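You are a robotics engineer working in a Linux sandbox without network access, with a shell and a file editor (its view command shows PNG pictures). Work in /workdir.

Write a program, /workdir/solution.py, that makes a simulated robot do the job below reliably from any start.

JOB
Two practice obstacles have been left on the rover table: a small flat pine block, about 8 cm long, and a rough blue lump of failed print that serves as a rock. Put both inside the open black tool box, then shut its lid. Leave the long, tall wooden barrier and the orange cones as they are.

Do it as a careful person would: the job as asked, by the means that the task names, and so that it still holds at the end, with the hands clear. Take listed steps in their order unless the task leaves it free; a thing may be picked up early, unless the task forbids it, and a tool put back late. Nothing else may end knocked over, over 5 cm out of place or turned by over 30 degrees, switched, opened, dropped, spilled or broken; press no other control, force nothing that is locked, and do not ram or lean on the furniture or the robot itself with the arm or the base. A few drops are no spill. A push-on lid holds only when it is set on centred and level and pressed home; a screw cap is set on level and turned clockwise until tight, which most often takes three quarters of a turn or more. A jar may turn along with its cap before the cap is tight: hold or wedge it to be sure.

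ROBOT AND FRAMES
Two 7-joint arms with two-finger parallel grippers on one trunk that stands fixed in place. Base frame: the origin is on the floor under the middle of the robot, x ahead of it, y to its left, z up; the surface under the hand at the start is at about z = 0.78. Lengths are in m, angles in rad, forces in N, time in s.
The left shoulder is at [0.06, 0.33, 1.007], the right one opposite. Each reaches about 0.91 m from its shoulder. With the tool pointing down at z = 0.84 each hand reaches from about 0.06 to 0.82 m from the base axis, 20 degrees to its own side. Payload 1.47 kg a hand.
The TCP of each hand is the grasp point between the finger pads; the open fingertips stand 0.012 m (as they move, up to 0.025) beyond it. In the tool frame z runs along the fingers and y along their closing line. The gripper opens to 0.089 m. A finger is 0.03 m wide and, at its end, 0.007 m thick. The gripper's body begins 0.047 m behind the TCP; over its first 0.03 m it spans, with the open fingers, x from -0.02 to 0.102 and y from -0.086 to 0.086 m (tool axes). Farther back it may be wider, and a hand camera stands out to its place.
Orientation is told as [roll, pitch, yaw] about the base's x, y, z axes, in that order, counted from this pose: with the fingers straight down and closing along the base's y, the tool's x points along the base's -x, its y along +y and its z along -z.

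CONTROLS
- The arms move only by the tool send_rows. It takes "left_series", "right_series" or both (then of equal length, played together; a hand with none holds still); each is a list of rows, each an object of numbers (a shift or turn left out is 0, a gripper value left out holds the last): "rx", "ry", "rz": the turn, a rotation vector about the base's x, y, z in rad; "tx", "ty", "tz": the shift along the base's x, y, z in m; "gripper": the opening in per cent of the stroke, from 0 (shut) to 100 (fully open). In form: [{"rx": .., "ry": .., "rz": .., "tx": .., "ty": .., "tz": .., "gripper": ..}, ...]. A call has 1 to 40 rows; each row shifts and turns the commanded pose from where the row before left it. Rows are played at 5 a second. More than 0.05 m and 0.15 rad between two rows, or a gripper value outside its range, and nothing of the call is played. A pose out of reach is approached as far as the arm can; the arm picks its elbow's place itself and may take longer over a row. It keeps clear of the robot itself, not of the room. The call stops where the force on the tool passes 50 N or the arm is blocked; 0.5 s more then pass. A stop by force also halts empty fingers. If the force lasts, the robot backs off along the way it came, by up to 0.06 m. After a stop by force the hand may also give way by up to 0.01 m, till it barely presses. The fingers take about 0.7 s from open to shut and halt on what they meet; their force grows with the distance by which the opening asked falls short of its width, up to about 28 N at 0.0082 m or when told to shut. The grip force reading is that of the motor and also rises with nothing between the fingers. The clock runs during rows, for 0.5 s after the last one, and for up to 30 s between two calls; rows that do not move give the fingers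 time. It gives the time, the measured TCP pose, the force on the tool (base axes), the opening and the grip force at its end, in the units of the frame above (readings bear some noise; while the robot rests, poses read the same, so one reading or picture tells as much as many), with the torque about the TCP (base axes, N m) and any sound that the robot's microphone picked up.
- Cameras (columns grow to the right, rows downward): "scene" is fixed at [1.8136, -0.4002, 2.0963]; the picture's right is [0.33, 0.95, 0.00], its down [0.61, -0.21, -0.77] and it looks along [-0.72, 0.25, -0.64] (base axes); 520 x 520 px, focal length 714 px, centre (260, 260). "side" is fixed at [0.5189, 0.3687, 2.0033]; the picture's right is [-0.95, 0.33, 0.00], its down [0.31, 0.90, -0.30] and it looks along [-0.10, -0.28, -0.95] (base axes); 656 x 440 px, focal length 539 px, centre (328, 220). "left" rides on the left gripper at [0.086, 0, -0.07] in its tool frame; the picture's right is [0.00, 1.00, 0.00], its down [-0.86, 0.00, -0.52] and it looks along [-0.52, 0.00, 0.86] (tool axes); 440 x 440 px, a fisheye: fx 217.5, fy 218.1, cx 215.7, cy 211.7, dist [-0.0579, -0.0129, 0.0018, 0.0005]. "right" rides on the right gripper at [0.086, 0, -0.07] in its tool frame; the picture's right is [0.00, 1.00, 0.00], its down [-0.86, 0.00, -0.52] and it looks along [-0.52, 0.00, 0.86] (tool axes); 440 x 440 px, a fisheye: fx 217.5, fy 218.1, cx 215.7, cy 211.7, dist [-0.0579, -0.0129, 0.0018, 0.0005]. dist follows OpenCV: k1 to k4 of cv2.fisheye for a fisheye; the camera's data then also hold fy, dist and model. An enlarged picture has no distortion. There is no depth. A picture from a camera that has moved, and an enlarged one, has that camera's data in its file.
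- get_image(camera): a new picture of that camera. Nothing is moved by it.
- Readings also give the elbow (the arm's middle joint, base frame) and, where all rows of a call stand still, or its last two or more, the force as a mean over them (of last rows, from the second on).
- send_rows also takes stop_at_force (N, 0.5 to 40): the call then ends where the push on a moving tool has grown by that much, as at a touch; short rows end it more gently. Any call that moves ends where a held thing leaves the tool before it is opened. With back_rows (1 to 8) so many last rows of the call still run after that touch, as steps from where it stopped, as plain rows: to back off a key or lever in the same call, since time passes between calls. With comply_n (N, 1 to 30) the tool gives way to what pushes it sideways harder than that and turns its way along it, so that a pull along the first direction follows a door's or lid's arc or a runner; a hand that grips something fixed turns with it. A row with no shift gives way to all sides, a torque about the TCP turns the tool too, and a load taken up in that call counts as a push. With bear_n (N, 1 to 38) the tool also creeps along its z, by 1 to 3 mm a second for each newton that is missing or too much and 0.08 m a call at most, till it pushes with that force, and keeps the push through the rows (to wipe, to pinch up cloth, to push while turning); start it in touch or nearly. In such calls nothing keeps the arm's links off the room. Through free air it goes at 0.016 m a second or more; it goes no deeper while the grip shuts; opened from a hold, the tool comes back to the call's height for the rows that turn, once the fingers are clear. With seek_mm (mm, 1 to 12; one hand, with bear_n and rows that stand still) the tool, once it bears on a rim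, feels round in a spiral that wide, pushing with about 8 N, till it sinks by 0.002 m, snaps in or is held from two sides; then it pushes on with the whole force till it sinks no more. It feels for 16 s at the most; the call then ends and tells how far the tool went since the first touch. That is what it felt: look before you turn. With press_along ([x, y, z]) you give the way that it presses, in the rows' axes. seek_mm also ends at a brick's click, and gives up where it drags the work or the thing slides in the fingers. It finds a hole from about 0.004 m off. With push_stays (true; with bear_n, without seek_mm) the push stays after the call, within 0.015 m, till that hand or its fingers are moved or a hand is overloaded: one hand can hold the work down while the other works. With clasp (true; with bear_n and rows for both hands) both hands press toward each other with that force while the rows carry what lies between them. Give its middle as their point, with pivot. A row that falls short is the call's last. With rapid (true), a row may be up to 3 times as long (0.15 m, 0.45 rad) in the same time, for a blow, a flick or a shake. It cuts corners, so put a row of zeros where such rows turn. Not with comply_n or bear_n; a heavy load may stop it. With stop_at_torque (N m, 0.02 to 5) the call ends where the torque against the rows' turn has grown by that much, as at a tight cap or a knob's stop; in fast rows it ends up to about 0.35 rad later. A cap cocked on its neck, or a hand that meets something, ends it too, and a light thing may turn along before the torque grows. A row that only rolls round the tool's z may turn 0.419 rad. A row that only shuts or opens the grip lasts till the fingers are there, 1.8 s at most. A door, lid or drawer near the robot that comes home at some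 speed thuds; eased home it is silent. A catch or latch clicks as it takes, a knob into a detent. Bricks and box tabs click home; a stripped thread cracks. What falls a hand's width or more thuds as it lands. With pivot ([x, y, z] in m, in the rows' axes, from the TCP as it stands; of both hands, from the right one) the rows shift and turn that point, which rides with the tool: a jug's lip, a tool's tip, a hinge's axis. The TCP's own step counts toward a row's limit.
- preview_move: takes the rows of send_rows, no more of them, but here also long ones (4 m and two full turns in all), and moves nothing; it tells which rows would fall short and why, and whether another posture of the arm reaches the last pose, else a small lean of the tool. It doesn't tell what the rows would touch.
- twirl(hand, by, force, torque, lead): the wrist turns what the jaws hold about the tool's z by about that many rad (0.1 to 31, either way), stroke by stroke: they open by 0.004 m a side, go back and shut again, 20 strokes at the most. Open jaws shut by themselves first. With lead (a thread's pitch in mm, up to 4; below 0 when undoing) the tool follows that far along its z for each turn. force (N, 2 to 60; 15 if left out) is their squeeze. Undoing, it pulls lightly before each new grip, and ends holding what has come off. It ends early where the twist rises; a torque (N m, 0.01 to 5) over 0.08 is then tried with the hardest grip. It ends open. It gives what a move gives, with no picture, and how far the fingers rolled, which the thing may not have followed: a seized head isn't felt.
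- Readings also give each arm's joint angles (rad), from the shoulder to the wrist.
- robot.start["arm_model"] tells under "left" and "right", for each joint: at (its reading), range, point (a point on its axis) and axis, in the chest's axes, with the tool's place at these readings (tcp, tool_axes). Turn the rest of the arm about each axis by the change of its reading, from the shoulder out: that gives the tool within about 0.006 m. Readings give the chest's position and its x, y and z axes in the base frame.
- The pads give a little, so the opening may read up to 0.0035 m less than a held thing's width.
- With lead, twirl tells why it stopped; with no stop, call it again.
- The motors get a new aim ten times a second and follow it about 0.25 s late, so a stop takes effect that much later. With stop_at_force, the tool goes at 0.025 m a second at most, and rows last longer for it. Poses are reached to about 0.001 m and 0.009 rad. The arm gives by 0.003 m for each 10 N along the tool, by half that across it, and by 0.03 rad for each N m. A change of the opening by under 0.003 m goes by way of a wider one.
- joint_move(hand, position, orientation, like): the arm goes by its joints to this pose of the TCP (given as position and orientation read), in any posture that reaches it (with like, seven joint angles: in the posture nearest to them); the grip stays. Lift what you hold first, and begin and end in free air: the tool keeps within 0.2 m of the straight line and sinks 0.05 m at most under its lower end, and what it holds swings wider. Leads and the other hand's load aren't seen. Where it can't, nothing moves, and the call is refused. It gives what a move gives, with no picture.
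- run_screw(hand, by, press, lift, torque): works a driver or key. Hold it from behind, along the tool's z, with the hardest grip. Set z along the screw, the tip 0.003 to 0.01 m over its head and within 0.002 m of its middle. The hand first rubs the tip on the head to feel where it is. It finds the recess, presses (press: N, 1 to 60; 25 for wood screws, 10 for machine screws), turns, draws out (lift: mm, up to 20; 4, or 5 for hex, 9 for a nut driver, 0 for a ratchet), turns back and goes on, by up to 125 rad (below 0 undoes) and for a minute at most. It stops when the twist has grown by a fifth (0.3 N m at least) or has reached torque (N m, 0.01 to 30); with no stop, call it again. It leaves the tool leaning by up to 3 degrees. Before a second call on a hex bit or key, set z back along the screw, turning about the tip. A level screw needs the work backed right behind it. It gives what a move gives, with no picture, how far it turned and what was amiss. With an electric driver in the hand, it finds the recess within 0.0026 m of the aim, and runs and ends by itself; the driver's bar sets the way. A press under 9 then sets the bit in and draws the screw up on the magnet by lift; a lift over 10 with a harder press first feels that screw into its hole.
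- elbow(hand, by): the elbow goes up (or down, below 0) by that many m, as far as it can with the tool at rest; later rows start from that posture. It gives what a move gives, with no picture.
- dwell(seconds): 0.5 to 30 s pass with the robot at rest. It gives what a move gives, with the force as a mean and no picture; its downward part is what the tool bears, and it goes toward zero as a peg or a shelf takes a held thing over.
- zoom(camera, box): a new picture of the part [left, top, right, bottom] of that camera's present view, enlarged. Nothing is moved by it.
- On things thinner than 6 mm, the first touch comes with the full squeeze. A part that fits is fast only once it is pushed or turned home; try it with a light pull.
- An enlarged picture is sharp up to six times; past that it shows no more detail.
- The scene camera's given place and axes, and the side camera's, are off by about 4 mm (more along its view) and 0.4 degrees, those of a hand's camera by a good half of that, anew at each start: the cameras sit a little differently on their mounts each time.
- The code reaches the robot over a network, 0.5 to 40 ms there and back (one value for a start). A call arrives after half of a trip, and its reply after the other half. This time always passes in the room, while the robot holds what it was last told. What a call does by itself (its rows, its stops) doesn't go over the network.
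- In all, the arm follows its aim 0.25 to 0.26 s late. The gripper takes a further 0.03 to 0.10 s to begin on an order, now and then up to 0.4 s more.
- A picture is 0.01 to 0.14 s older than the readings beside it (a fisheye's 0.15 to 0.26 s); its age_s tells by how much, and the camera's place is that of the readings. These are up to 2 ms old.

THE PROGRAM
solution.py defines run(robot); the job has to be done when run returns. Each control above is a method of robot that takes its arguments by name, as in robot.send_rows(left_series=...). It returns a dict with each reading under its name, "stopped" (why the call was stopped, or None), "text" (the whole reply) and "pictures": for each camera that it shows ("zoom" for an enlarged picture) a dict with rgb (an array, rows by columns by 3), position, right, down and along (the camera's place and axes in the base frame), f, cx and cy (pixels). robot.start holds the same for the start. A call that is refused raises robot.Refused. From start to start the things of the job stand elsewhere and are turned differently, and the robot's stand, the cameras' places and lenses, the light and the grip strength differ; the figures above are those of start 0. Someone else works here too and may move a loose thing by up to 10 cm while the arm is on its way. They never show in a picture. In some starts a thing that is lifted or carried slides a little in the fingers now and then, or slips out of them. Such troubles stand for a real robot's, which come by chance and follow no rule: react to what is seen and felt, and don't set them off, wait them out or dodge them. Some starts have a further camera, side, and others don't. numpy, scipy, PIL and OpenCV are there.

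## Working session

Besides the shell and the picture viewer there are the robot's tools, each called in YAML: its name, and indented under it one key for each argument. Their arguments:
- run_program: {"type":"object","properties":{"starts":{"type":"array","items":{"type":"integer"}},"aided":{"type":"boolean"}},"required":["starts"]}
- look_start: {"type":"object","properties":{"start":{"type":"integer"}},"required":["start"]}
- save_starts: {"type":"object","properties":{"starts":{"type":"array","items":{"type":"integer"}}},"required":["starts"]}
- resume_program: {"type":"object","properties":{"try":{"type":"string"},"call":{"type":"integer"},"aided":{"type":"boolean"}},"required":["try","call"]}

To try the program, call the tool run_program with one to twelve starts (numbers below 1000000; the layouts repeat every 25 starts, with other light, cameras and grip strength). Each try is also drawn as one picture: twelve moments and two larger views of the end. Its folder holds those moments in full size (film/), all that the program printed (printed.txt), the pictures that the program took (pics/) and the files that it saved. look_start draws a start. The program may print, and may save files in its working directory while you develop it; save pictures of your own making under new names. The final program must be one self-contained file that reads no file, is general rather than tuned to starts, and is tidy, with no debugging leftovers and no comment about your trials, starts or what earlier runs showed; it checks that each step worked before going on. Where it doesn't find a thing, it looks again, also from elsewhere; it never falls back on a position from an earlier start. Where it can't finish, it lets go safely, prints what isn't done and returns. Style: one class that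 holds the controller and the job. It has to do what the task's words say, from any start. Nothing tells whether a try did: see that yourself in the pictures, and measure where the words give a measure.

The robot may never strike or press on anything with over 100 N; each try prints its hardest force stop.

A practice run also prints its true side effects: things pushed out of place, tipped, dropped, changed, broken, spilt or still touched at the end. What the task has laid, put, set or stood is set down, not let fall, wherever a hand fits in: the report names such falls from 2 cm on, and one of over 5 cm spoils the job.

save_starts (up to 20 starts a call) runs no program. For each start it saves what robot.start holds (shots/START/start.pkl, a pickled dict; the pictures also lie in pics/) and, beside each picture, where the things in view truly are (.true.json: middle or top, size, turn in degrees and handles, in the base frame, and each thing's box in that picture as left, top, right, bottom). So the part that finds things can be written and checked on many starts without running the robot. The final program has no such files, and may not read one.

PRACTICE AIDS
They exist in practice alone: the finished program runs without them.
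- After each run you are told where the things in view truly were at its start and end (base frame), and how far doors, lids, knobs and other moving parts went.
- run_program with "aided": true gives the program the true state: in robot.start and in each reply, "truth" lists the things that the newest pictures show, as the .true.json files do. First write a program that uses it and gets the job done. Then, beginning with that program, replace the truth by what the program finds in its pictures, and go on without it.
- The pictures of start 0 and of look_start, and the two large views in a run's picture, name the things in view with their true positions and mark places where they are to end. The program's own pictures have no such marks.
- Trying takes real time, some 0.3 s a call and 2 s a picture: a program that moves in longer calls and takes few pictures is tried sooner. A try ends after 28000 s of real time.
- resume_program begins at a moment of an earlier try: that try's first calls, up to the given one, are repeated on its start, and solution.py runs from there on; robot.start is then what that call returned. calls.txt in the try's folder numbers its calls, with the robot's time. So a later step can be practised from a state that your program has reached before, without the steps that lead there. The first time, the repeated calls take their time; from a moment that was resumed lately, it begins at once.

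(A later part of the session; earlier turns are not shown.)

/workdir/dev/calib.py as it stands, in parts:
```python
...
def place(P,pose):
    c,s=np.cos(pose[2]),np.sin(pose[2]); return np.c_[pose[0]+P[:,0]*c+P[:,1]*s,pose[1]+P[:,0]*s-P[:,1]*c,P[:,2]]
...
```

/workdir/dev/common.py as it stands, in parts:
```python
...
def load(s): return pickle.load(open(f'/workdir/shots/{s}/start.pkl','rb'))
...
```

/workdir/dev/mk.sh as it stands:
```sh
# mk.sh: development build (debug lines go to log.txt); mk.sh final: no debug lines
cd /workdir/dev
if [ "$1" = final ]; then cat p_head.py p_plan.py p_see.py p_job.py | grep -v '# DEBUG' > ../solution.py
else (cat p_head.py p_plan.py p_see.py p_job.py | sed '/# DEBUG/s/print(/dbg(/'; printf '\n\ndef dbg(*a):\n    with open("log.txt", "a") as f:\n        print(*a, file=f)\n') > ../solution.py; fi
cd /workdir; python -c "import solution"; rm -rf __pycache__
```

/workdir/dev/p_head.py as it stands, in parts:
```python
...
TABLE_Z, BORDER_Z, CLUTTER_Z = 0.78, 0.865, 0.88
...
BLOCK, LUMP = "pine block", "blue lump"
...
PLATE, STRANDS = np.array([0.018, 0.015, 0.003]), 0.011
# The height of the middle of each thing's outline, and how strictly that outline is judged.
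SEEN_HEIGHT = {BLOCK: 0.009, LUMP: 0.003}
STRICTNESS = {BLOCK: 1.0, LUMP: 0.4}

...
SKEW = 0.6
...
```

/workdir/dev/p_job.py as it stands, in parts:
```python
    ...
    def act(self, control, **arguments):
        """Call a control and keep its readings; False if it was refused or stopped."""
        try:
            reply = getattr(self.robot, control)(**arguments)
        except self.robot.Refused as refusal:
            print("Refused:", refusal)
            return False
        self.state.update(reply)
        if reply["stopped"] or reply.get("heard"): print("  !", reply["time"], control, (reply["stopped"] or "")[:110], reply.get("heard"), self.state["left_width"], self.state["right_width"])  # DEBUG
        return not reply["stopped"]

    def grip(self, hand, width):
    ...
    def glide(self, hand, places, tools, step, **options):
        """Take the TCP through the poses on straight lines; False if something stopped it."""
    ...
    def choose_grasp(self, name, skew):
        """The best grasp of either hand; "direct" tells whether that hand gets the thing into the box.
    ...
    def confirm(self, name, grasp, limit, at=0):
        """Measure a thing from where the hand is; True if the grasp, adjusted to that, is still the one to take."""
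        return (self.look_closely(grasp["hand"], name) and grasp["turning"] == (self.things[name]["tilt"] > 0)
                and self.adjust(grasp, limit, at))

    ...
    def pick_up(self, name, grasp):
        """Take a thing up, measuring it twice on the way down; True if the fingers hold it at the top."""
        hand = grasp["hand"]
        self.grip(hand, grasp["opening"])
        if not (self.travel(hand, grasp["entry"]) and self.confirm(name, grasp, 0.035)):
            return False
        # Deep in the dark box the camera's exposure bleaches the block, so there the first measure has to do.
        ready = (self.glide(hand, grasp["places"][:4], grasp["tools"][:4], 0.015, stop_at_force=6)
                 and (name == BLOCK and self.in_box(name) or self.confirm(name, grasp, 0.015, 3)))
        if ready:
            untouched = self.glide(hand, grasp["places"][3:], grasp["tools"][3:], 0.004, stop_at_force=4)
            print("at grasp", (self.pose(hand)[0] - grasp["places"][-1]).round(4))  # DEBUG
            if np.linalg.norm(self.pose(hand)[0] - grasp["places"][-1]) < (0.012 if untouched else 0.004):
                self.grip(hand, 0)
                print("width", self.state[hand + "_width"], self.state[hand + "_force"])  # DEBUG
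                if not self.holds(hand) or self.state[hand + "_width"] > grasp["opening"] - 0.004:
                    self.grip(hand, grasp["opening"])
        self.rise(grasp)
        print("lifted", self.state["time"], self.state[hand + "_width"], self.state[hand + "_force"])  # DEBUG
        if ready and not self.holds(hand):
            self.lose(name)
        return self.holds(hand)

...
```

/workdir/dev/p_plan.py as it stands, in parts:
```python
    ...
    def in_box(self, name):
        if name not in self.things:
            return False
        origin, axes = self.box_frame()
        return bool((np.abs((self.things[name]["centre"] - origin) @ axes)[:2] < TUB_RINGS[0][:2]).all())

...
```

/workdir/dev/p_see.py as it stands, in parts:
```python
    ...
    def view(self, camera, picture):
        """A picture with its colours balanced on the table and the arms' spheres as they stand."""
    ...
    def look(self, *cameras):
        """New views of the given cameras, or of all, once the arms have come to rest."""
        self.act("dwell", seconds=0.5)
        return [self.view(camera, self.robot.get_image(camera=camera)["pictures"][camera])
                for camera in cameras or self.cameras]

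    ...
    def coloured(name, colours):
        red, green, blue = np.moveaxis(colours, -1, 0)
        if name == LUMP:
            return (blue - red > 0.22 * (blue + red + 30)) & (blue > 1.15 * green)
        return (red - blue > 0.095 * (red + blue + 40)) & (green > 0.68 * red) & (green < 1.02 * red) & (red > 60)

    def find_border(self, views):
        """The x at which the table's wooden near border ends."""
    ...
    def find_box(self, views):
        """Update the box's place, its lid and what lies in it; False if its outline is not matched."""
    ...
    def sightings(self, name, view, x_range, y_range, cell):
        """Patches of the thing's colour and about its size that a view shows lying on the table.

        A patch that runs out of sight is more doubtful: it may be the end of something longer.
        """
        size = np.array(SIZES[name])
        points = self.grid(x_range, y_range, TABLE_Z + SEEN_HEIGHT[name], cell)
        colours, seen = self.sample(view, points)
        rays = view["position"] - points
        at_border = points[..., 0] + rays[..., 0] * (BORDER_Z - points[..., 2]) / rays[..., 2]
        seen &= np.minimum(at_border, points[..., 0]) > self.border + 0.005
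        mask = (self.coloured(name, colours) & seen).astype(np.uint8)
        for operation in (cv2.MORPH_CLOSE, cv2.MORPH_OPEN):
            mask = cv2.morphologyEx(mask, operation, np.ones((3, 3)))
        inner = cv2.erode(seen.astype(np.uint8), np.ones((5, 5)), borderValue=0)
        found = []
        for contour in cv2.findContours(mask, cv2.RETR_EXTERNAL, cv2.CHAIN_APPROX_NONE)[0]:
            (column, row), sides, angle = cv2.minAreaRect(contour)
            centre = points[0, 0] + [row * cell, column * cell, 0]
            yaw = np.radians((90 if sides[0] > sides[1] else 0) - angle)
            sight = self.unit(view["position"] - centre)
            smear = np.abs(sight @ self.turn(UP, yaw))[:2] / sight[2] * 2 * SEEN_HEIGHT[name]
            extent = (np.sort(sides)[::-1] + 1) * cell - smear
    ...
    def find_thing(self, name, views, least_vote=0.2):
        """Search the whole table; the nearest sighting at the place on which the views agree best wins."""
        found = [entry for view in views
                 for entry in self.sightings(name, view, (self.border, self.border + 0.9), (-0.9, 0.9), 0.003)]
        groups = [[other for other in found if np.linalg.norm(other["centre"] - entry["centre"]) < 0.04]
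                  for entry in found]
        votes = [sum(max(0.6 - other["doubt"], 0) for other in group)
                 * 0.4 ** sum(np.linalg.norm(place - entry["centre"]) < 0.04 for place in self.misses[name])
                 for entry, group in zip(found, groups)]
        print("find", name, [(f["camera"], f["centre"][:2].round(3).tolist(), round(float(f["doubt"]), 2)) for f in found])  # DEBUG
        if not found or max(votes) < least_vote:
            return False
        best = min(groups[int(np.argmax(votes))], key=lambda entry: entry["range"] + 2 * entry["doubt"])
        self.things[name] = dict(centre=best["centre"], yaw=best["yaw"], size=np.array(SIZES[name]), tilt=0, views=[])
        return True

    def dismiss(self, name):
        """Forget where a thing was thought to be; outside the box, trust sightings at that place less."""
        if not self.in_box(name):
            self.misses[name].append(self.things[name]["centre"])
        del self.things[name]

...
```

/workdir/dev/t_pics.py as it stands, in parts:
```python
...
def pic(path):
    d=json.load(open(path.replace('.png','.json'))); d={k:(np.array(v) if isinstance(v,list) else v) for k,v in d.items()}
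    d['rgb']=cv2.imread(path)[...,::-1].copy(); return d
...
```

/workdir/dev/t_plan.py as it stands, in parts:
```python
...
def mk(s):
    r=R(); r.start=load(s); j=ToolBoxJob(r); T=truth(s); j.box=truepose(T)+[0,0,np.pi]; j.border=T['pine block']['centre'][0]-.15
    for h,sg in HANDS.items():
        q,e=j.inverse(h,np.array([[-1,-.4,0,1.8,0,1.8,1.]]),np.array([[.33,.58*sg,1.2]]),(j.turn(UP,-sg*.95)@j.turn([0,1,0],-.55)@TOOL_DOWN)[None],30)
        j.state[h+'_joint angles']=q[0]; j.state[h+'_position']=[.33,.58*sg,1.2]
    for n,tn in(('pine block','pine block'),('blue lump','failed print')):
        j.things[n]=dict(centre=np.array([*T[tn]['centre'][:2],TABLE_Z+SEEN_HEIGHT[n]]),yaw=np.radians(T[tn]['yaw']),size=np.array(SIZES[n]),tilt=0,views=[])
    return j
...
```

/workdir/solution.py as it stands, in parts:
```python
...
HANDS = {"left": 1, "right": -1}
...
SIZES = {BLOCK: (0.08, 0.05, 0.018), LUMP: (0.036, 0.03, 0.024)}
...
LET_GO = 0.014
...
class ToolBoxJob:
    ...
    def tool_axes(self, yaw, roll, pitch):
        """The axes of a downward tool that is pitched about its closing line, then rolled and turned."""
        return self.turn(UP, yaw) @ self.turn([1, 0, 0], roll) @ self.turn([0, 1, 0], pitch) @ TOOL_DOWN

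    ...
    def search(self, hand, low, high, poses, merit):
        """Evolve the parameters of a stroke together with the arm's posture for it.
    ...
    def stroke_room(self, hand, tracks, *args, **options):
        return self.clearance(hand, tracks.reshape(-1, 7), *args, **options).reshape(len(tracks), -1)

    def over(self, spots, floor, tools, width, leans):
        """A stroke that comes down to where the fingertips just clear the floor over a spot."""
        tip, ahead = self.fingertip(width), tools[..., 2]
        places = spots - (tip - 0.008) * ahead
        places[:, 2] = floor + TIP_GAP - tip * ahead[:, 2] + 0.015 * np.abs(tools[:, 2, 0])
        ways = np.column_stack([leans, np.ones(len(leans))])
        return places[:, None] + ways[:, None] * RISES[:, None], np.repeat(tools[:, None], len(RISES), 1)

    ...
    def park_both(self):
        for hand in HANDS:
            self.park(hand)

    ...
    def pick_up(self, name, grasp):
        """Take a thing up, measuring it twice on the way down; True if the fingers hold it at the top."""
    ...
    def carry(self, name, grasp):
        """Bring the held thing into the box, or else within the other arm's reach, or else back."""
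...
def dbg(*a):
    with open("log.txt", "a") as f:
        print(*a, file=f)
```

View /workdir/runs/040_start69/film.png

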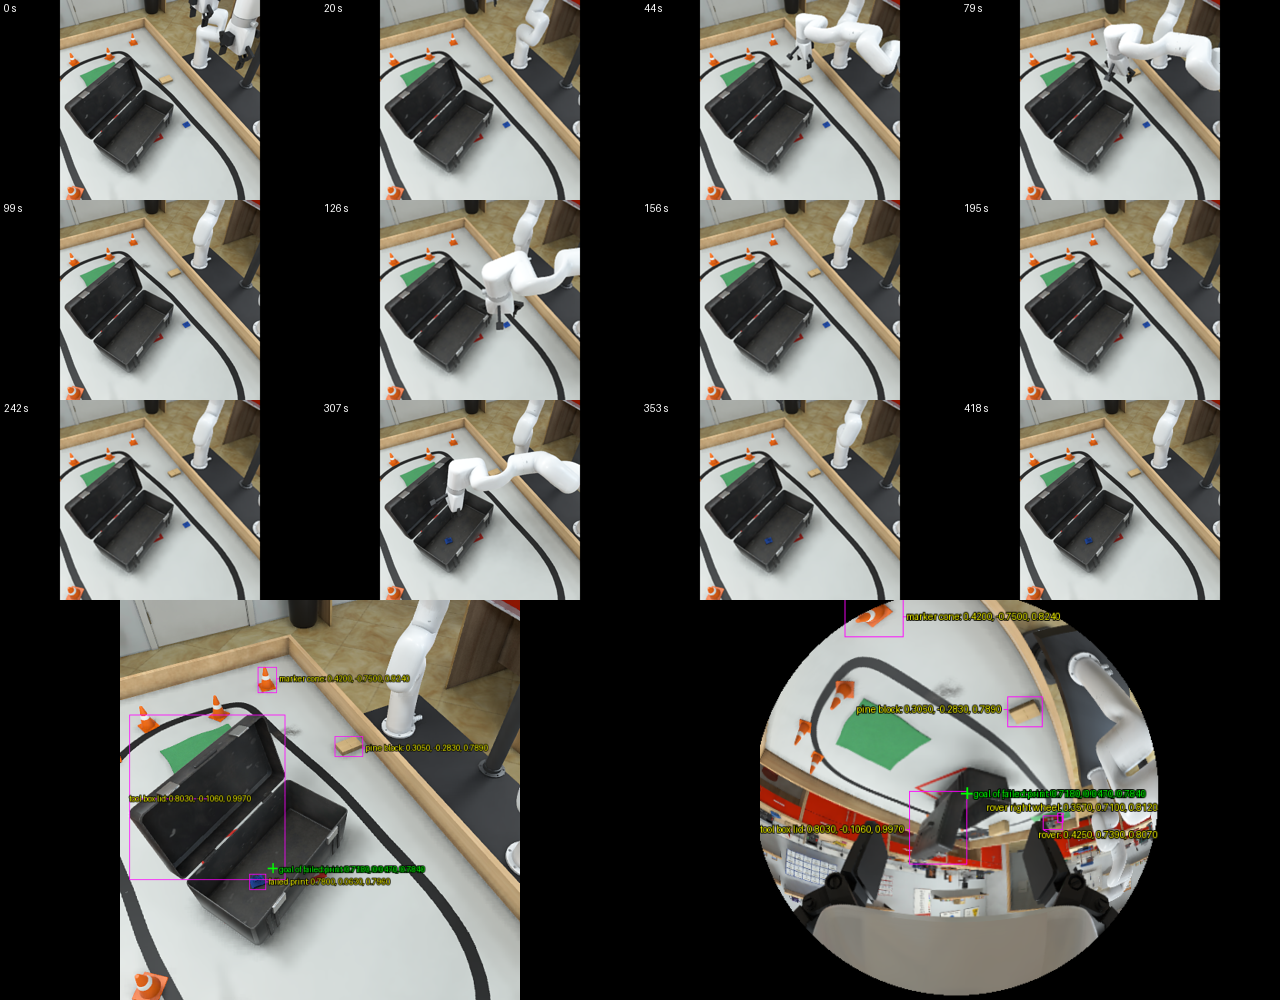

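```bash
cd /workdir; python - <<'E'
import glob,os,numpy as np
from PIL import Image, ImageDraw
pics=sorted(glob.glob('runs/040_start69/pics/*.png'), key=lambda p:int(os.path.basename(p).split('_')[0]))
num=lambda p:int(os.path.basename(p).split('_')[0])
nums={num(p) for p in pics}
s=[p for p in pics if num(p)-1 not in nums and num(p)+1 not in nums and num(p)>0][:6]
print(s)
ims=[np.array(Image.open(p).convert('RGB')) for p in s]
Image.fromarray(np.vstack([np.hstack(ims[0::2]),np.hstack(ims[1::2])])).save('view/s69.png')
E
cat dev/t_pics.py dev/t_plan.py dev/common.py | head -90
```

```text
['runs/040_start69/pics/039_left.png', 'runs/040_start69/pics/043_left.png', 'runs/040_start69/pics/064_left.png', 'runs/040_start69/pics/068_left.png', 'runs/040_start69/pics/088_left.png', 'runs/040_start69/pics/092_left.png']
import sys,json,glob,cv2,time; from t_plan import *
def pic(path):
    d=json.load(open(path.replace('.png','.json'))); d={k:(np.array(v) if isinstance(v,list) else v) for k,v in d.items()}
    d['rgb']=cv2.imread(path)[...,::-1].copy(); return d
if __name__=='__main__':
  for run,s,ns in (('007_start14',14,range(64,68)),('007_start11',11,range(17,25))):
    j=mk(s); j.things={}
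    fs=[f for n in ns for f in glob.glob(f'/workdir/runs/{run}/pics/{n:03}_*.png')]
    V=[j.view(f.split('_')[-1][:-4],pic(f)) for f in fs]
    for lid in (0,LID_OPEN):
        t=time.time(); b,l,a,m=j.fit_box(V,j.box,lid); print(run,len(V),b-j.box,round(np.degrees(l),1),round(m,2),round(time.time()-t,1))
    for n in SIZES: print(n,[(v['camera'],e['centre'][:2],round(float(e['doubt']),2)) for v in V for e in j.sightings(n,v,(j.border,j.border+.9),(-.9,.9),.003)])
import sys,time; from common import *; from calib import truepose
exec(''.join(l for f in('head','plan','see','job') for l in open(f'p_{f}.py') if 'DEBUG' not in l))
class R: pass
def mk(s):
    r=R(); r.start=load(s); j=ToolBoxJob(r); T=truth(s); j.box=truepose(T)+[0,0,np.pi]; j.border=T['pine block']['centre'][0]-.15
    for h,sg in HANDS.items():
        q,e=j.inverse(h,np.array([[-1,-.4,0,1.8,0,1.8,1.]]),np.array([[.33,.58*sg,1.2]]),(j.turn(UP,-sg*.95)@j.turn([0,1,0],-.55)@TOOL_DOWN)[None],30)
        j.state[h+'_joint angles']=q[0]; j.state[h+'_position']=[.33,.58*sg,1.2]
    for n,tn in(('pine block','pine block'),('blue lump','failed print')):
        j.things[n]=dict(centre=np.array([*T[tn]['centre'][:2],TABLE_Z+SEEN_HEIGHT[n]]),yaw=np.radians(T[tn]['yaw']),size=np.array(SIZES[n]),tilt=0,views=[])
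    return j
np.set_printoptions(precision=2,suppress=True,linewidth=200)
f=lambda p,sl=slice(0,0):'    none' if p is None else f"{p['room']*1000:4.0f}/{p['worth']*1000:3.0f}{p['params'][sl] if sl.stop else ''}"
if __name__=='__main__':
  for s in map(int,sys.argv[1:]):
    j=mk(s); t=time.time(); o=f'{s:2}'
    if s%10==0: print(j.joints('left'),j.joints('right'),load(s)['left_position'])
    for n in SIZES:
        g=j.choose_grasp(n,0); ld=j.load_of(n,g); p=j.plan_set_down(n,g,ld,g['direct']); h=g['hand']; rest=j.joints(h)
        j.state[h+'_width']=g['opening']; r1=j.plan_route(h,g['entry'],()); j.state[h+'_joint angles']=g['entry']; j.state[h+'_width']=g['width']; r2=j.plan_route(h,p['entry'],ld)
        j.state[h+'_joint angles']=p['entry']; r3=j.plan_route(h,rest,()); j.state[h+'_joint angles']=rest
        al=p['tools'][-1]@(ld[len(ld)//2-1,:3]-ld[0,:3]); j.things[n].update(centre=p['places'][-1]+p['tools'][-1]@ld[:,:3].mean(0),yaw=np.arctan2(al[1],al[0]))
        o+=f" | {n[:4]} {h[0]} {'D' if g['direct'] else 'R'} g {f(g,slice(1,2)):16} s {f(p,slice(3,5)):22} r{len(r1)}{len(r2)}{len(r3)}"
    l=j.best(map(j.plan_handle,HANDS)) or j.best(map(j.plan_lid_end,HANDS)); h=l['hand']; j.state[h+'_width']=l["opening"]
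    print(o,f"| lid {h[0]} {f(l,slice(2,5))} r{len(j.plan_route(h,l['entry'],()))}",round(time.time()-t),flush=True)
import pickle,json,glob,numpy as np
def load(s): return pickle.load(open(f'/workdir/shots/{s}/start.pkl','rb'))
def truth(s):
    T={}
    for f in sorted(glob.glob(f'/workdir/shots/{s}/pics/*.true.json')):
        for t in json.load(open(f))['things']: T.setdefault(t['name'],t)
    return T
```

View /workdir/view/s69.png

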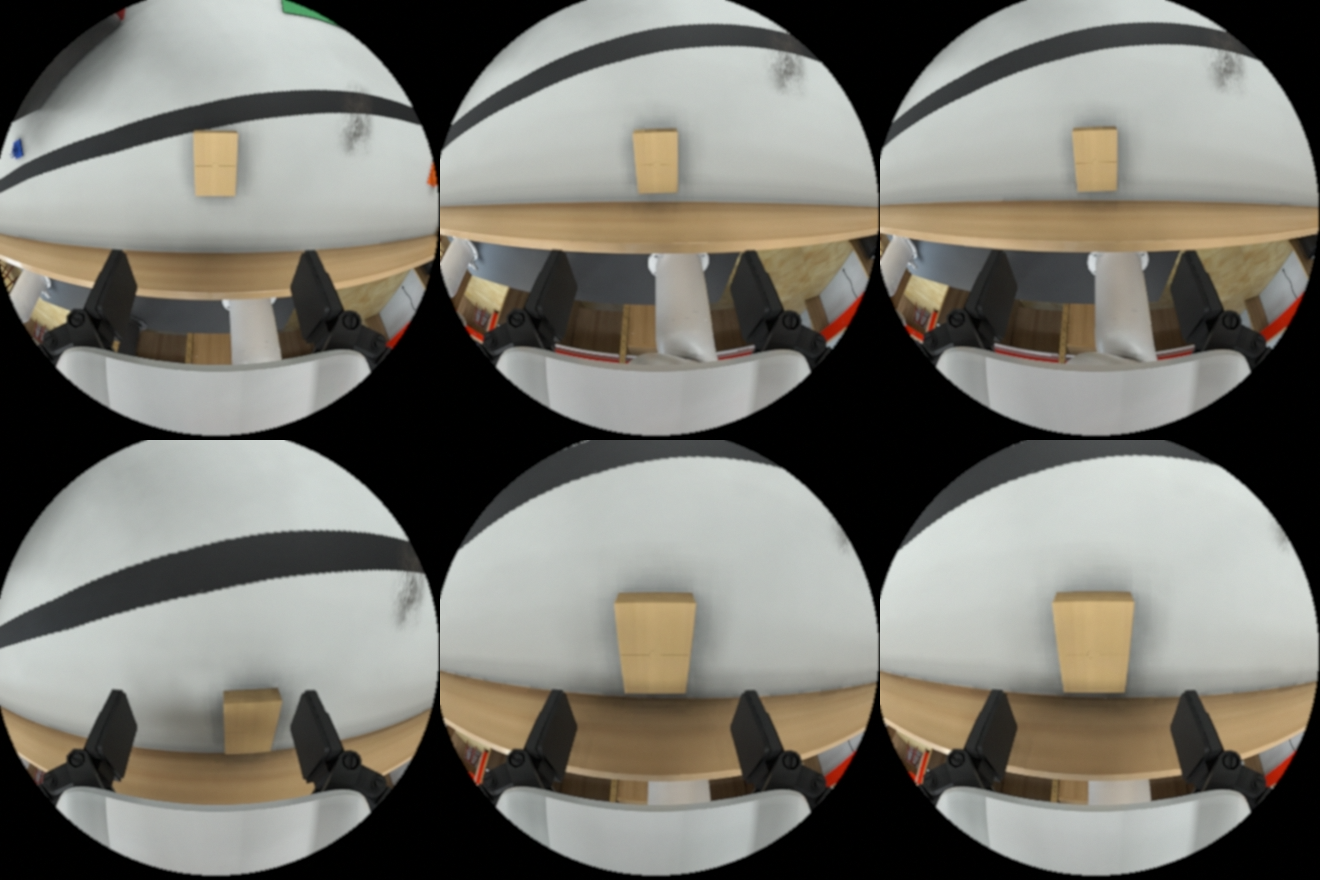

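```bash
cd /workdir/dev; export OMP_NUM_THREADS=1 OPENBLAS_NUM_THREADS=1; cat > t_border.py <<'E'
from t_pics import *
import os
np.set_printoptions(precision=3)
def blind(j,c,f):
    v=j.view(c,pic(f)); v['spheres']=v['spheres'][:0]; return v
if __name__=='__main__':
    errs=[]
    for r in sorted(glob.glob('/workdir/runs/03[049]_*')+glob.glob('/workdir/runs/040_*')):
        s=int(r.split('start')[-1]); j=mk(s%25); true=j.border
        fs=[f for n in range(0,7) for f in glob.glob(f'{r}/pics/{n:03}_*.png') if n or f.endswith(('left.png','right.png'))]
        j.find_border([blind(j,f.split('_')[-1][:-4],f) for f in fs]); errs.append(round(1000*(j.border-true)))
        if s==69: b=j.border; print('69:',b,true)
    print(errs)
    j=mk(19)
    for border in (b,b-0.004,b-.008,b+.004):
      j.border=border; o=[]
      for n in (43,64,68,92):
        v=blind(j,'left',f'/workdir/runs/040_start69/pics/{n:03}_left.png')
        o.append([(e['centre'][:2],e['extent'],round(float(e['doubt']),2)) for e in j.sightings(BLOCK,v,(.145,.465),(-.44,-.12),.001)])
      print(round(border,3),o)
E
python t_border.py
```

```text
69: 0.23600000000000015 0.24000000000000002
[-6, -4, 1, -3, 1, -1, -1, -5, 1, -3, 0, 1, 1, -1, 1, -4, 2, -2, 0, 1, 2, 1, 0, 1, -2, -2, 2, 0, 4, 1, 0, 0, 1, -1, 2, 4, -2, -5, 4, -2, -4, -2, -1, 4, -2, 5]
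0.236 [[], [(array([ 0.303, -0.282]), array([0.083, 0.055]), 0.1)], [], [(array([ 0.295, -0.282]), array([0.094, 0.058]), 0.43)]]
0.232 [[], [(array([ 0.303, -0.282]), array([0.083, 0.055]), 0.1)], [], []]
0.228 [[], [(array([ 0.303, -0.282]), array([0.083, 0.055]), 0.1)], [], []]
0.24 [[(array([ 0.298, -0.286]), array([0.083, 0.057]), 0.39)], [(array([ 0.303, -0.282]), array([0.083, 0.055]), 0.1)], [(array([ 0.298, -0.282]), array([0.089, 0.058]), 0.42)], [(array([ 0.298, -0.281]), array([0.089, 0.058]), 0.41)]]
```

```bash
cd /workdir/dev; export OMP_NUM_THREADS=1 OPENBLAS_NUM_THREADS=1; python - <<'E'
def sub(p,old,new):
    s=open(p).read(); assert s.count(old)==1,(p,old); open(p,'w').write(s.replace(old,new))
sub('p_head.py','''# The height of the middle of each thing's outline, and how strictly that outline is judged.
SEEN_HEIGHT = {BLOCK: 0.009, LUMP: 0.003}
''','''# The height of the middle of each thing's outline, the thinnest strip of its colour that
# counts as a part of it, and how strictly that outline is judged.
SEEN_HEIGHT = {BLOCK: 0.009, LUMP: 0.003}
THINNEST = {BLOCK: 0.009, LUMP: 0.003}
''')
sub('p_see.py','''        rays = view["position"] - points
        at_border = points[..., 0] + rays[..., 0] * (BORDER_Z - points[..., 2]) / rays[..., 2]
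        seen &= np.minimum(at_border, points[..., 0]) > self.border + 0.005
        mask = (self.coloured(name, colours) & seen).astype(np.uint8)
        for operation in (cv2.MORPH_CLOSE, cv2.MORPH_OPEN):
            mask = cv2.morphologyEx(mask, operation, np.ones((3, 3)))
''','''        # The border has the block's colour, so lines of sight have to pass clear of its foot and its top.
        rays = view["position"] - points
        for z in (TABLE_Z, BORDER_Z):
            seen &= points[..., 0] + rays[..., 0] * (z - points[..., 2]) / rays[..., 2] > self.border + 0.005
        mask = (self.coloured(name, colours) & seen).astype(np.uint8)
        for operation, cells in ((cv2.MORPH_CLOSE, 3), (cv2.MORPH_OPEN, max(round(THINNEST[name] / cell), 3))):
            mask = cv2.morphologyEx(mask, operation, np.ones((cells, cells)))
''')
sub('p_see.py','''        votes = [sum(max(0.6 - other["doubt"], 0) for other in group)
                 * 0.4 ** sum(np.linalg.norm(place - entry["centre"]) < 0.04 for place in self.misses[name])
''','''        votes = [sum(max(0.6 - other["doubt"], 0) for other in group) * 0.4 ** self.missed(name, entry["centre"])
''')
sub('p_see.py','''    def dismiss(self, name):''','''    def missed(self, name, centre):
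        """How often a thing has been looked for in vain at this place."""
        return sum(np.linalg.norm(place - centre) < 0.04 for place in self.misses[name])

    def dismiss(self, name):''')
sub('p_job.py','''        # Deep in the dark box the camera's exposure bleaches the block, so there the first measure has to do.
        ready = (self.glide(hand, grasp["places"][:4], grasp["tools"][:4], 0.015, stop_at_force=6)
                 and (name == BLOCK and self.in_box(name) or self.confirm(name, grasp, 0.015, 3)))
''','''        # The first measure has to do where a look has failed before, and for the block deep in
        # the dark box, where the camera's exposure bleaches it.
        once = self.missed(name, self.things[name]["centre"]) or name == BLOCK and self.in_box(name)
        ready = (self.glide(hand, grasp["places"][:4], grasp["tools"][:4], 0.015, stop_at_force=6)
                 and (once or self.confirm(name, grasp, 0.015, 3)))
''')
E
python t_border.py | tail -4; cd ..; python - <<'E'
import glob,json,os
for p in sorted(glob.glob('runs/039_start57/pics/*_right.json')):
    n=int(os.path.basename(p)[:3])
    if 200<n<400:
        d=json.load(open(p)); print(n,[round(x,2) for x in d['position']],[round(x,1) for x in d['along']],end=' | ')
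E
```

```text
0.236 [[(array([ 0.302, -0.285]), array([0.073, 0.056]), 0.36)], [(array([ 0.303, -0.282]), array([0.083, 0.055]), 0.1)], [(array([ 0.3  , -0.282]), array([0.085, 0.058]), 0.41)], [(array([ 0.3  , -0.282]), array([0.085, 0.058]), 0.42)]]
0.232 [[(array([ 0.3  , -0.285]), array([0.076, 0.056]), 0.36)], [(array([ 0.303, -0.282]), array([0.083, 0.055]), 0.1)], [(array([ 0.3  , -0.282]), array([0.086, 0.058]), 0.16)], [(array([ 0.3  , -0.282]), array([0.086, 0.058]), 0.17)]]
0.228 [[(array([ 0.298, -0.285]), array([0.08 , 0.056]), 0.36)], [(array([ 0.303, -0.282]), array([0.083, 0.055]), 0.1)], [(array([ 0.3  , -0.282]), array([0.086, 0.058]), 0.16)], [(array([ 0.3  , -0.282]), array([0.086, 0.058]), 0.17)]]
0.24 [[(array([ 0.304, -0.285]), array([0.07 , 0.056]), 0.38)], [(array([ 0.303, -0.282]), array([0.083, 0.055]), 0.1)], [(array([ 0.302, -0.282]), array([0.083, 0.058]), 0.41)], [(array([ 0.301, -0.282]), array([0.083, 0.058]), 0.41)]]
202 [0.46, 0.06, 1.21] [0.3, 0.2, -0.9] | 217 [0.19, 0.22, 1.01] [0.8, 0.4, -0.4] | 223 [0.19, 0.22, 1.01] [0.8, 0.4, -0.4] | 229 [0.19, 0.22, 1.01] [0.8, 0.4, -0.4] | 236 [0.19, 0.22, 1.01] [0.8, 0.4, -0.4] | 242 [0.19, 0.22, 1.01] [0.8, 0.4, -0.4] | 248 [0.19, 0.22, 1.01] [0.8, 0.4, -0.4] | 258 [0.19, 0.21, 0.99] [0.7, 0.5, -0.4] | 264 [0.19, 0.21, 0.99] [0.7, 0.5, -0.4] | 270 [0.19, 0.21, 0.99] [0.7, 0.5, -0.4] | 282 [0.19, 0.19, 0.96] [0.7, 0.6, -0.4] | 289 [0.19, 0.19, 0.97] [0.7, 0.6, -0.4] | 295 [0.19, 0.19, 0.97] [0.7, 0.6, -0.4] | 304 [0.19, 0.19, 0.96] [0.7, 0.6, -0.5] | 311 [0.19, 0.19, 0.97] [0.7, 0.6, -0.4] | 318 [0.19, 0.18, 0.97] [0.7, 0.6, -0.4] | 329 [0.22, 0.25, 1.01] [0.6, 0.5, -0.6] | 335 [0.21, 0.26, 1.01] [0.6, 0.5, -0.6] | 339 [0.24, 0.28, 0.9] [0.6, 0.5, -0.6] | 354 [0.34, -0.31, 1.09] [-0.4, 0.3, -0.9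] | 363 [0.34, -0.31, 1.09] [-0.4, 0.3, -0.9] | 367 [0.34, -0.31, 1.09] [-0.4, 0.3, -0.9] | 
```

```bash
cd /workdir/dev; export OMP_NUM_THREADS=1 OPENBLAS_NUM_THREADS=1; python - <<'E'
def sub(p,old,new):
    s=open(p).read(); assert s.count(old)==1,(p,old); open(p,'w').write(s.replace(old,new))
sub('p_job.py','''                    return False
            self.find_box(self.look())
        return False
''','''                    return False
            self.setbacks[hand].append(goal)
            self.find_box(self.look())
        return False
''')
E
cat t_moved.py; cat > t_wall.py <<'E'
from t_plan import *
for s in map(int,sys.argv[1:]):
    for n,dx,yaw in ((BLOCK,.045,0),(BLOCK,.05,.3),(BLOCK,.055,.8),(BLOCK,.03,1.57),(BLOCK,.045,1.57),(BLOCK,.065,1.57),(LUMP,.02,0),(LUMP,.025,.7),(LUMP,.02,1.57),(LUMP,.035,.4)):
        j=mk(s); th=j.things[n]; th['centre'][0]=j.border+dx; th['yaw']=yaw
        g=j.choose_grasp(n,0) or j.choose_grasp(n,SKEW)
        print(s,n,dx,yaw,'NONE' if not g else f"{g['hand'][0]} room {g['room']*1000:.0f} w{g['width']} {g['params']} {'D' if g['direct'] else 'R'}",flush=True)
E
(python t_wall.py 0 > /tmp/w0.txt &  python t_wall.py 19 > /tmp/w1.txt; wait); cat /tmp/w0.txt /tmp/w1.txt
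```

```text
from t_plan import *
rng=np.random.default_rng(int(sys.argv[1]))
for s in map(int,sys.argv[2:]):
  o=f'{s:2}'
  for n in (BLOCK,LUMP,LUMP):
    j=mk(s); th=j.things[n]; org,ax=j.box_frame(); c0=th['centre'].copy()
    while True:
        a=rng.uniform(0,2*np.pi); c=c0+rng.uniform(.04,.1)*np.array([np.cos(a),np.sin(a),0]); m=.05 if n==BLOCK else .03
        if c[0]>j.border+m and (np.abs((c-org)@ax)[:2]>np.array([.2,.103])+m).any(): break
    th.update(centre=c,yaw=th['yaw']+rng.uniform(-.6,.6))
    g=j.choose_grasp(n)
    o+=f" | {n[:4]} b{c[0]-j.border:.2f} loc{((c-org)@ax)[:2]} "+('NONE' if not g else f"{g['hand'][0]}{'D' if g['direct'] else 'R'} {g['room']*1000:.0f}")
  print(o,flush=True)
0 pine block 0.045 0 l room 25 w0.05 [ 0.27 -0.26  0.    0.    0.  ] D
0 pine block 0.05 0.3 l room 20 w0.05 [ 0.68 -0.17  0.   -0.    0.  ] D
0 pine block 0.055 0.8 l room 9 w0.05 [-0.63  0.47 -0.    0.    0.  ] D
0 pine block 0.03 1.57 l room 13 w0.08 [ 0.69  0.17  0.01 -0.    0.  ] D
0 pine block 0.045 1.57 l room 25 w0.08 [-0.07 -0.33  0.    0.01  0.  ] D
0 pine block 0.065 1.57 l room 25 w0.08 [-0.31 -0.18 -0.01 -0.    0.  ] D
0 blue lump 0.02 0 l room 5 w0.03 [-0.4   0.43 -0.01  0.    0.  ] D
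0 blue lump 0.025 0.7 l room 2 w0.03 [-0.33  0.46 -0.01 -0.01 -0.46] D
0 blue lump 0.02 1.57 l room 6 w0.036 [-0.81 -0.43 -0.   -0.    0.  ] D
0 blue lump 0.035 0.4 l room 5 w0.03 [-0.1   0.4  -0.02 -0.    0.  ] D
19 pine block 0.045 0 r room 26 w0.05 [-0.81  0.3  -0.01 -0.01  0.  ] D
19 pine block 0.05 0.3 r room 22 w0.05 [-0.99  0.33  0.01  0.01  0.  ] D
19 pine block 0.055 0.8 l room 9 w0.05 [ 0.2  -0.47  0.    0.    0.  ] D
19 pine block 0.03 1.57 l room 13 w0.08 [0.45 0.17 0.01 0.   0.  ] D
19 pine block 0.045 1.57 r room 25 w0.08 [ 0.47  0.37 -0.03 -0.03  0.  ] D
19 pine block 0.065 1.57 l room 25 w0.08 [-0.55 -0.18 -0.01 -0.    0.  ] D
19 blue lump 0.02 0 l room 3 w0.03 [-0.98  0.21 -0.03 -0.    0.  ] D
19 blue lump 0.025 0.7 l room -1 w0.03 [-0.68  0.24 -0.    0.   -0.46] D
19 blue lump 0.02 1.57 l room 4 w0.036 [-0.89 -0.2  -0.01 -0.01  0.  ] D
19 blue lump 0.035 0.4 l room 4 w0.03 [-0.23  0.23  0.    0.02  0.  ] D
```

```bash
cd /workdir/dev; cat probe.sh; cat > pr14.py <<'E'


class Probe(ToolBoxJob):
    target = None

    def plan_set_down(self, name, grasp, load, in_box):
        if self.target is None:
            return super().plan_set_down(name, grasp, load, in_box)
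        hand, pitch = grasp["hand"], grasp["params"][1]
        x0, y0, yaw0 = self.target
        along = load[len(load) // 2 - 1, :3] - load[0, :3]

        def poses(params):
            x, y, yaw, roll, tilt = params[:, :5].T
            tools = self.tool_axes(yaw, roll, pitch + tilt)
            return self.over(np.column_stack([x, y, 0 * x]), TABLE_Z, tools, grasp["width"], params[:, 5:])

        def merit(params, tracks):
            room = self.stroke_room(hand, tracks, grasp["width"] + LET_GO, load, touching=name).min(1)
            way = poses(params)[1][:, 0] @ along
            off = np.abs(np.sin(np.arctan2(way[:, 1], way[:, 0]) - yaw0))
            return 5 * np.minimum(room, 0.002) - np.hypot(params[:, 0] - x0, params[:, 1] - y0) - 0.05 * off, room

        middle, span = np.array([x0 + 0.03, y0, 0, 0, 0, 0, 0]), np.array([0.04, 0.03, 4, 0.02, 0.35, 0.3, 0.3])
        return self.search(hand, middle - span, middle + span, poses, merit)

    def survey(self):
        ok = super().survey()
        rng = np.random.default_rng(int(abs(self.box[0]) * 1e6))
        for name in SIZES:
            if name not in self.things:
                continue
            grasp = self.choose_grasp(name, 0)
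            yaw = rng.choice([0, 0.3, 0.8, 1.57, -0.4])
            self.target = (self.border + 0.02, self.things[name]["centre"][1] + rng.uniform(-0.05, 0.05), yaw)
            if grasp and self.pick_up(name, grasp):
                grasp["direct"] = False
                self.carry(name, grasp)
            self.target = None
            self.park_both()
            t = self.things.get(name)
            print("staged", name, t and (round(t["centre"][0] - self.border, 3), round(t["centre"][1], 3), round(np.degrees(t["yaw"]))))
        dbg("=== staged")
        self.things, self.misses, self.setbacks = {}, {n: [] for n in SIZES}, {h: [] for h in HANDS}
        return ok

    def shut_lid(self):
        return False


def run(robot):
    robot.start["pictures"].pop("side", None)
    Probe(robot).run()
E
sh mk.sh; cat pr14.py >> ../solution.py; cd ..; python -c "import solution"; rm -rf __pycache__
```

```text
# probe.sh FILE: solution.py = development build with FILE's run() appended
sh /workdir/dev/mk.sh; cat /workdir/dev/$1 >> /workdir/solution.py
```

run_program:
  starts: [62,63,66,67,68,73]

```text
start 62: the program ran to its end; ended at 381 s after 218 calls; force stops 0; side effects: none; picture: runs/041_start62/film.png
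truly, at the start (base frame, m): pine block middle [0.39, -0.25, 0.789], turned -180.0 degrees; tool box top [0.761, -0.127, 0.784], turned -171.0 degrees; failed print middle [0.473, 0.311, 0.792], turned -167.0 degrees; tool box lid middle [0.788, -0.3, 0.997], turned to 105.0 degrees (shut 0.0, open 105.0)
truly, at the end (base frame, m): pine block middle [0.74, -0.128, 0.793], turned -24.0 degrees; tool box top [0.761, -0.127, 0.784], turned -171.0 degrees; failed print middle [0.637, -0.155, 0.796], turned 36.0 degrees; tool box lid middle [0.788, -0.3, 0.997], turned to 105.0 degrees (shut 0.0, open 105.0); rover power switch middle [0.392, 0.704, 0.836], turned to -12.0 degrees (shut -12.0, open 12.0); rover go button middle [0.45, 0.695, 0.838], slid to -0.0 (shut 0.0, open 0.003); rover right wheel middle [0.357, 0.71, 0.812], turned to 0.0 degrees (shut 0.0, open 360.0); rover mode dial middle [0.425, 0.785, 0.844], turned to 0.0 degrees (shut 0.0, open 60.0); rover middle [0.425, 0.739, 0.807], turned 0.0 degrees; marker cone middle [0.42, -0.75, 0.824], turned -95.0 degrees; rover left wheel middle [0.493, 0.71, 0.812], turned to 0.0 degrees (shut 0.0, open 360.0)
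truly, parts that move: tool box lid turns from 0 (shut) to 105 (open) degrees: 105 at the start, 105 to 105 on the way, 105 at the end; rover go button slides from 0 (shut) to 3 (open) mm: -0 at the start, -0 to -0 on the way, -0 at the end; rover power switch turns from -12 (shut) to 12 (open) degrees: -12 at the start, -12 to -12 on the way, -12 at the end; rover right wheel turns from 0 (shut) to 360 (open) degrees: 0 at the start, 0 to 0 on the way, 0 at the end; rover mode dial turns from 0 (shut) to 60 (open) degrees: 0 at the start, 0 to 0 on the way, 0 at the end; rover left wheel turns from 0 (shut) to 360 (open) degrees: 0 at the start, 0 to 0 on the way, 0 at the end
staged pine block (np.float64(0.049), np.float64(-0.226), 45)
staged blue lump (np.float64(0.033), np.float64(0.274), -151)
The pine block is not in the fingers; looking for it again.
Not done: both things are in the tool box, but its lid is not seen shut.

start 63: the program ran to its end; ended at 410 s after 238 calls; force stops 0; side effects: none; picture: runs/041_start63/film.png
truly, at the start (base frame, m): pine block middle [0.34, -0.15, 0.789], turned 180.0 degrees; tool box top [0.705, 0.058, 0.784], turned 69.0 degrees; failed print middle [0.336, 0.298, 0.792], turned 94.0 degrees; tool box lid middle [0.541, 0.119, 0.997], turned to 105.0 degrees (shut 0.0, open 105.0)
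truly, at the end (base frame, m): pine block middle [0.681, 0.007, 0.793], turned 107.0 degrees; tool box top [0.705, 0.058, 0.784], turned 69.0 degrees; failed print middle [0.685, -0.055, 0.796], turned -70.0 degrees; tool box lid middle [0.541, 0.119, 0.997], turned to 105.0 degrees (shut 0.0, open 105.0); marker cone middle [0.37, -0.65, 0.824], turned -95.0 degrees; rover go button middle [0.4, 0.795, 0.838], slid to -0.0 (shut 0.0, open 0.003); rover power switch middle [0.342, 0.804, 0.836], turned to -12.0 degrees (shut -12.0, open 12.0)
truly, parts that move: tool box lid turns from 0 (shut) to 105 (open) degrees: 105 at the start, 105 to 105 on the way, 105 at the end; rover go button slides from 0 (shut) to 3 (open) mm: -0 at the start, -0 to -0 on the way, -0 at the end; rover power switch turns from -12 (shut) to 12 (open) degrees: -12 at the start, -12 to -12 on the way, -12 at the end
The pine block is not in the fingers; looking for it again.
staged pine block None
The blue lump is not in the fingers; looking for it again.
staged blue lump None
The pine block is not in the fingers; looking for it again.
The blue lump is not in the fingers; looking for it again.
Not done: both things are in the tool box, but its lid is not seen shut.

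start 66: the program ran to its end; ended at 360 s after 206 calls; force stops 0; side effects: none; picture: runs/041_start66/film.png
truly, at the start (base frame, m): pine block middle [0.34, -0.15, 0.789], turned -180.0 degrees; tool box top [0.681, 0.107, 0.784], turned 144.0 degrees; failed print middle [0.423, 0.389, 0.792], turned 113.0 degrees; tool box lid middle [0.579, -0.035, 0.997], turned to 105.0 degrees (shut 0.0, open 105.0)
truly, at the end (base frame, m): pine block middle [0.767, 0.028, 0.793], turned 102.0 degrees; tool box top [0.681, 0.107, 0.784], turned 144.0 degrees; failed print middle [0.7, 0.122, 0.796], turned 2.0 degrees; tool box lid middle [0.579, -0.035, 0.997], turned to 105.0 degrees (shut 0.0, open 105.0); marker cone middle [0.37, -0.65, 0.824], turned -95.0 degrees; rover go button middle [0.4, 0.795, 0.838], slid to -0.0 (shut 0.0, open 0.003); rover power switch middle [0.342, 0.804, 0.836], turned to -12.0 degrees (shut -12.0, open 12.0)
truly, parts that move: tool box lid turns from 0 (shut) to 105 (open) degrees: 105 at the start, 105 to 105 on the way, 105 at the end; rover go button slides from 0 (shut) to 3 (open) mm: -0 at the start, -0 to -0 on the way, -0 at the end; rover power switch turns from -12 (shut) to 12 (open) degrees: -12 at the start, -12 to -12 on the way, -12 at the end; rover left wheel turns from 0 (shut) to 360 (open) degrees: 0 at the start, 0 to 0 on the way, 0 at the end; rover right wheel turns from 0 (shut) to 360 (open) degrees: 0 at the start, 0 to 0 on the way, 0 at the end; rover mode dial turns from 0 (shut) to 60 (open) degrees: 0 at the start, 0 to 0 on the way, 0 at the end
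staged pine block (np.float64(0.048), np.float64(-0.195), -133)
staged blue lump (np.float64(0.039), np.float64(0.42), 49)
Not done: both things are in the tool box, but its lid is not seen shut.

start 67: the program ran to its end; ended at 362 s after 226 calls; force stops 0; side effects: none; picture: runs/041_start67/film.png
truly, at the start (base frame, m): pine block middle [0.34, -0.2, 0.789], turned 180.0 degrees; tool box top [0.642, 0.097, 0.784], turned -15.0 degrees; failed print middle [0.406, 0.337, 0.792], turned -81.0 degrees; tool box lid middle [0.688, 0.265, 0.997], turned to 105.0 degrees (shut 0.0, open 105.0)
truly, at the end (base frame, m): pine block middle [0.743, 0.079, 0.793], turned 23.0 degrees; tool box top [0.642, 0.097, 0.784], turned -15.0 degrees; failed print middle [0.61, 0.107, 0.796], turned -42.0 degrees; tool box lid middle [0.688, 0.265, 0.997], turned to 105.0 degrees (shut 0.0, open 105.0); rover power switch middle [0.342, 0.754, 0.836], turned to -12.0 degrees (shut -12.0, open 12.0); rover go button middle [0.4, 0.745, 0.838], slid to -0.0 (shut 0.0, open 0.003); marker cone middle [0.37, -0.7, 0.824], turned -95.0 degrees; rover right wheel middle [0.307, 0.76, 0.812], turned to 0.0 degrees (shut 0.0, open 360.0); rover mode dial middle [0.375, 0.835, 0.844], turned to 0.0 degrees (shut 0.0, open 60.0); rover middle [0.375, 0.789, 0.807], turned 0.0 degrees; rover left wheel middle [0.443, 0.76, 0.812], turned to 0.0 degrees (shut 0.0, open 360.0)
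truly, parts that move: tool box lid turns from 0 (shut) to 105 (open) degrees: 105 at the start, 105 to 105 on the way, 105 at the end; rover power switch turns from -12 (shut) to 12 (open) degrees: -12 at the start, -12 to -12 on the way, -12 at the end; rover right wheel turns from 0 (shut) to 360 (open) degrees: 0 at the start, 0 to 0 on the way, 0 at the end; rover mode dial turns from 0 (shut) to 60 (open) degrees: 0 at the start, 0 to 0 on the way, 0 at the end; rover left wheel turns from 0 (shut) to 360 (open) degrees: 0 at the start, 0 to 0 on the way, 0 at the end; rover go button slides from 0 (shut) to 3 (open) mm: -0 at the start, -0 to -0 on the way, -0 at the end
staged pine block (np.float64(0.044), np.float64(-0.194), 17)
staged blue lump (np.float64(0.033), np.float64(0.324), 180)
Not done: both things are in the tool box, but its lid is not seen shut.

start 68: the program ran to its end; ended at 303 s after 180 calls; force stops 0; side effects: none; picture: runs/041_start68/film.png
truly, at the start (base frame, m): pine block middle [0.34, -0.25, 0.789], turned 180.0 degrees; tool box top [0.655, -0.049, 0.784], turned 12.0 degrees; failed print middle [0.291, 0.276, 0.792], turned -11.0 degrees; tool box lid middle [0.619, 0.122, 0.997], turned to 105.0 degrees (shut 0.0, open 105.0)
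truly, at the end (base frame, m): pine block middle [0.745, -0.039, 0.793], turned 161.0 degrees; tool box top [0.655, -0.049, 0.784], turned 12.0 degrees; failed print middle [0.592, -0.042, 0.796], turned -38.0 degrees; tool box lid middle [0.619, 0.122, 0.997], turned to 105.0 degrees (shut 0.0, open 105.0); rover power switch middle [0.342, 0.704, 0.836], turned to -12.0 degrees (shut -12.0, open 12.0); rover go button middle [0.4, 0.695, 0.838], slid to -0.0 (shut 0.0, open 0.003); rover right wheel middle [0.307, 0.71, 0.812], turned to 0.0 degrees (shut 0.0, open 360.0); rover middle [0.375, 0.739, 0.807], turned 0.0 degrees; rover left wheel middle [0.443, 0.71, 0.812], turned to 0.0 degrees (shut 0.0, open 360.0); marker cone middle [0.37, -0.75, 0.824], turned -95.0 degrees
truly, parts that move: tool box lid turns from 0 (shut) to 105 (open) degrees: 105 at the start, 105 to 105 on the way, 105 at the end; rover go button slides from 0 (shut) to 3 (open) mm: -0 at the start, -0 to -0 on the way, -0 at the end; rover power switch turns from -12 (shut) to 12 (open) degrees: -12 at the start, -12 to -12 on the way, -12 at the end; rover right wheel turns from 0 (shut) to 360 (open) degrees: 0 at the start, 0 to 0 on the way, 0 at the end; rover left wheel turns from 0 (shut) to 360 (open) degrees: 0 at the start, 0 to 0 on the way, 0 at the end; rover mode dial turns from 0 (shut) to 60 (open) degrees: 0 at the start, 0 to 0 on the way, 0 at the end
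staged pine block (np.float64(0.221), np.float64(-0.217), 9)
staged blue lump (np.float64(0.044), np.float64(0.307), 41)
Not done: both things are in the tool box, but its lid is not seen shut.

start 73: the program ran to its end; ended at 365 s after 218 calls; force stops 0; side effects: none; picture: runs/041_start73/film.png
truly, at the start (base frame, m): pine block middle [0.34, -0.25, 0.789], turned 180.0 degrees; tool box top [0.776, -0.008, 0.784], turned -179.0 degrees; failed print middle [0.395, 0.097, 0.792], turned -72.0 degrees; tool box lid middle [0.778, -0.183, 0.997], turned to 105.0 degrees (shut 0.0, open 105.0)
truly, at the end (base frame, m): pine block middle [0.789, -0.026, 0.793], turned 144.0 degrees; tool box top [0.776, -0.008, 0.784], turned -179.0 degrees; failed print middle [0.697, -0.021, 0.796], turned -124.0 degrees; tool box lid middle [0.778, -0.183, 0.997], turned to 105.0 degrees (shut 0.0, open 105.0); rover power switch middle [0.342, 0.704, 0.836], turned to -12.0 degrees (shut -12.0, open 12.0); rover go button middle [0.4, 0.695, 0.838], slid to -0.0 (shut 0.0, open 0.003); rover right wheel middle [0.307, 0.71, 0.812], turned to 0.0 degrees (shut 0.0, open 360.0); rover middle [0.375, 0.739, 0.807], turned 0.0 degrees; rover left wheel middle [0.443, 0.71, 0.812], turned to 0.0 degrees (shut 0.0, open 360.0); marker cone middle [0.37, -0.75, 0.824], turned -95.0 degrees
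truly, parts that move: tool box lid turns from 0 (shut) to 105 (open) degrees: 105 at the start, 105 to 105 on the way, 105 at the end; rover go button slides from 0 (shut) to 3 (open) mm: -0 at the start, -0 to -0 on the way, -0 at the end; rover power switch turns from -12 (shut) to 12 (open) degrees: -12 at the start, -12 to -12 on the way, -12 at the end; rover right wheel turns from 0 (shut) to 360 (open) degrees: 0 at the start, 0 to 0 on the way, 0 at the end; rover mode dial turns from 0 (shut) to 60 (open) degrees: 0 at the start, 0 to 0 on the way, 0 at the end; rover left wheel turns from 0 (shut) to 360 (open) degrees: 0 at the start, 0 to 0 on the way, 0 at the end
staged pine block (np.float64(0.047), np.float64(-0.258), 132)
staged blue lump (np.float64(0.074), np.float64(0.125), 93)
Not done: both things are in the tool box, but its lid is not seen shut.
```

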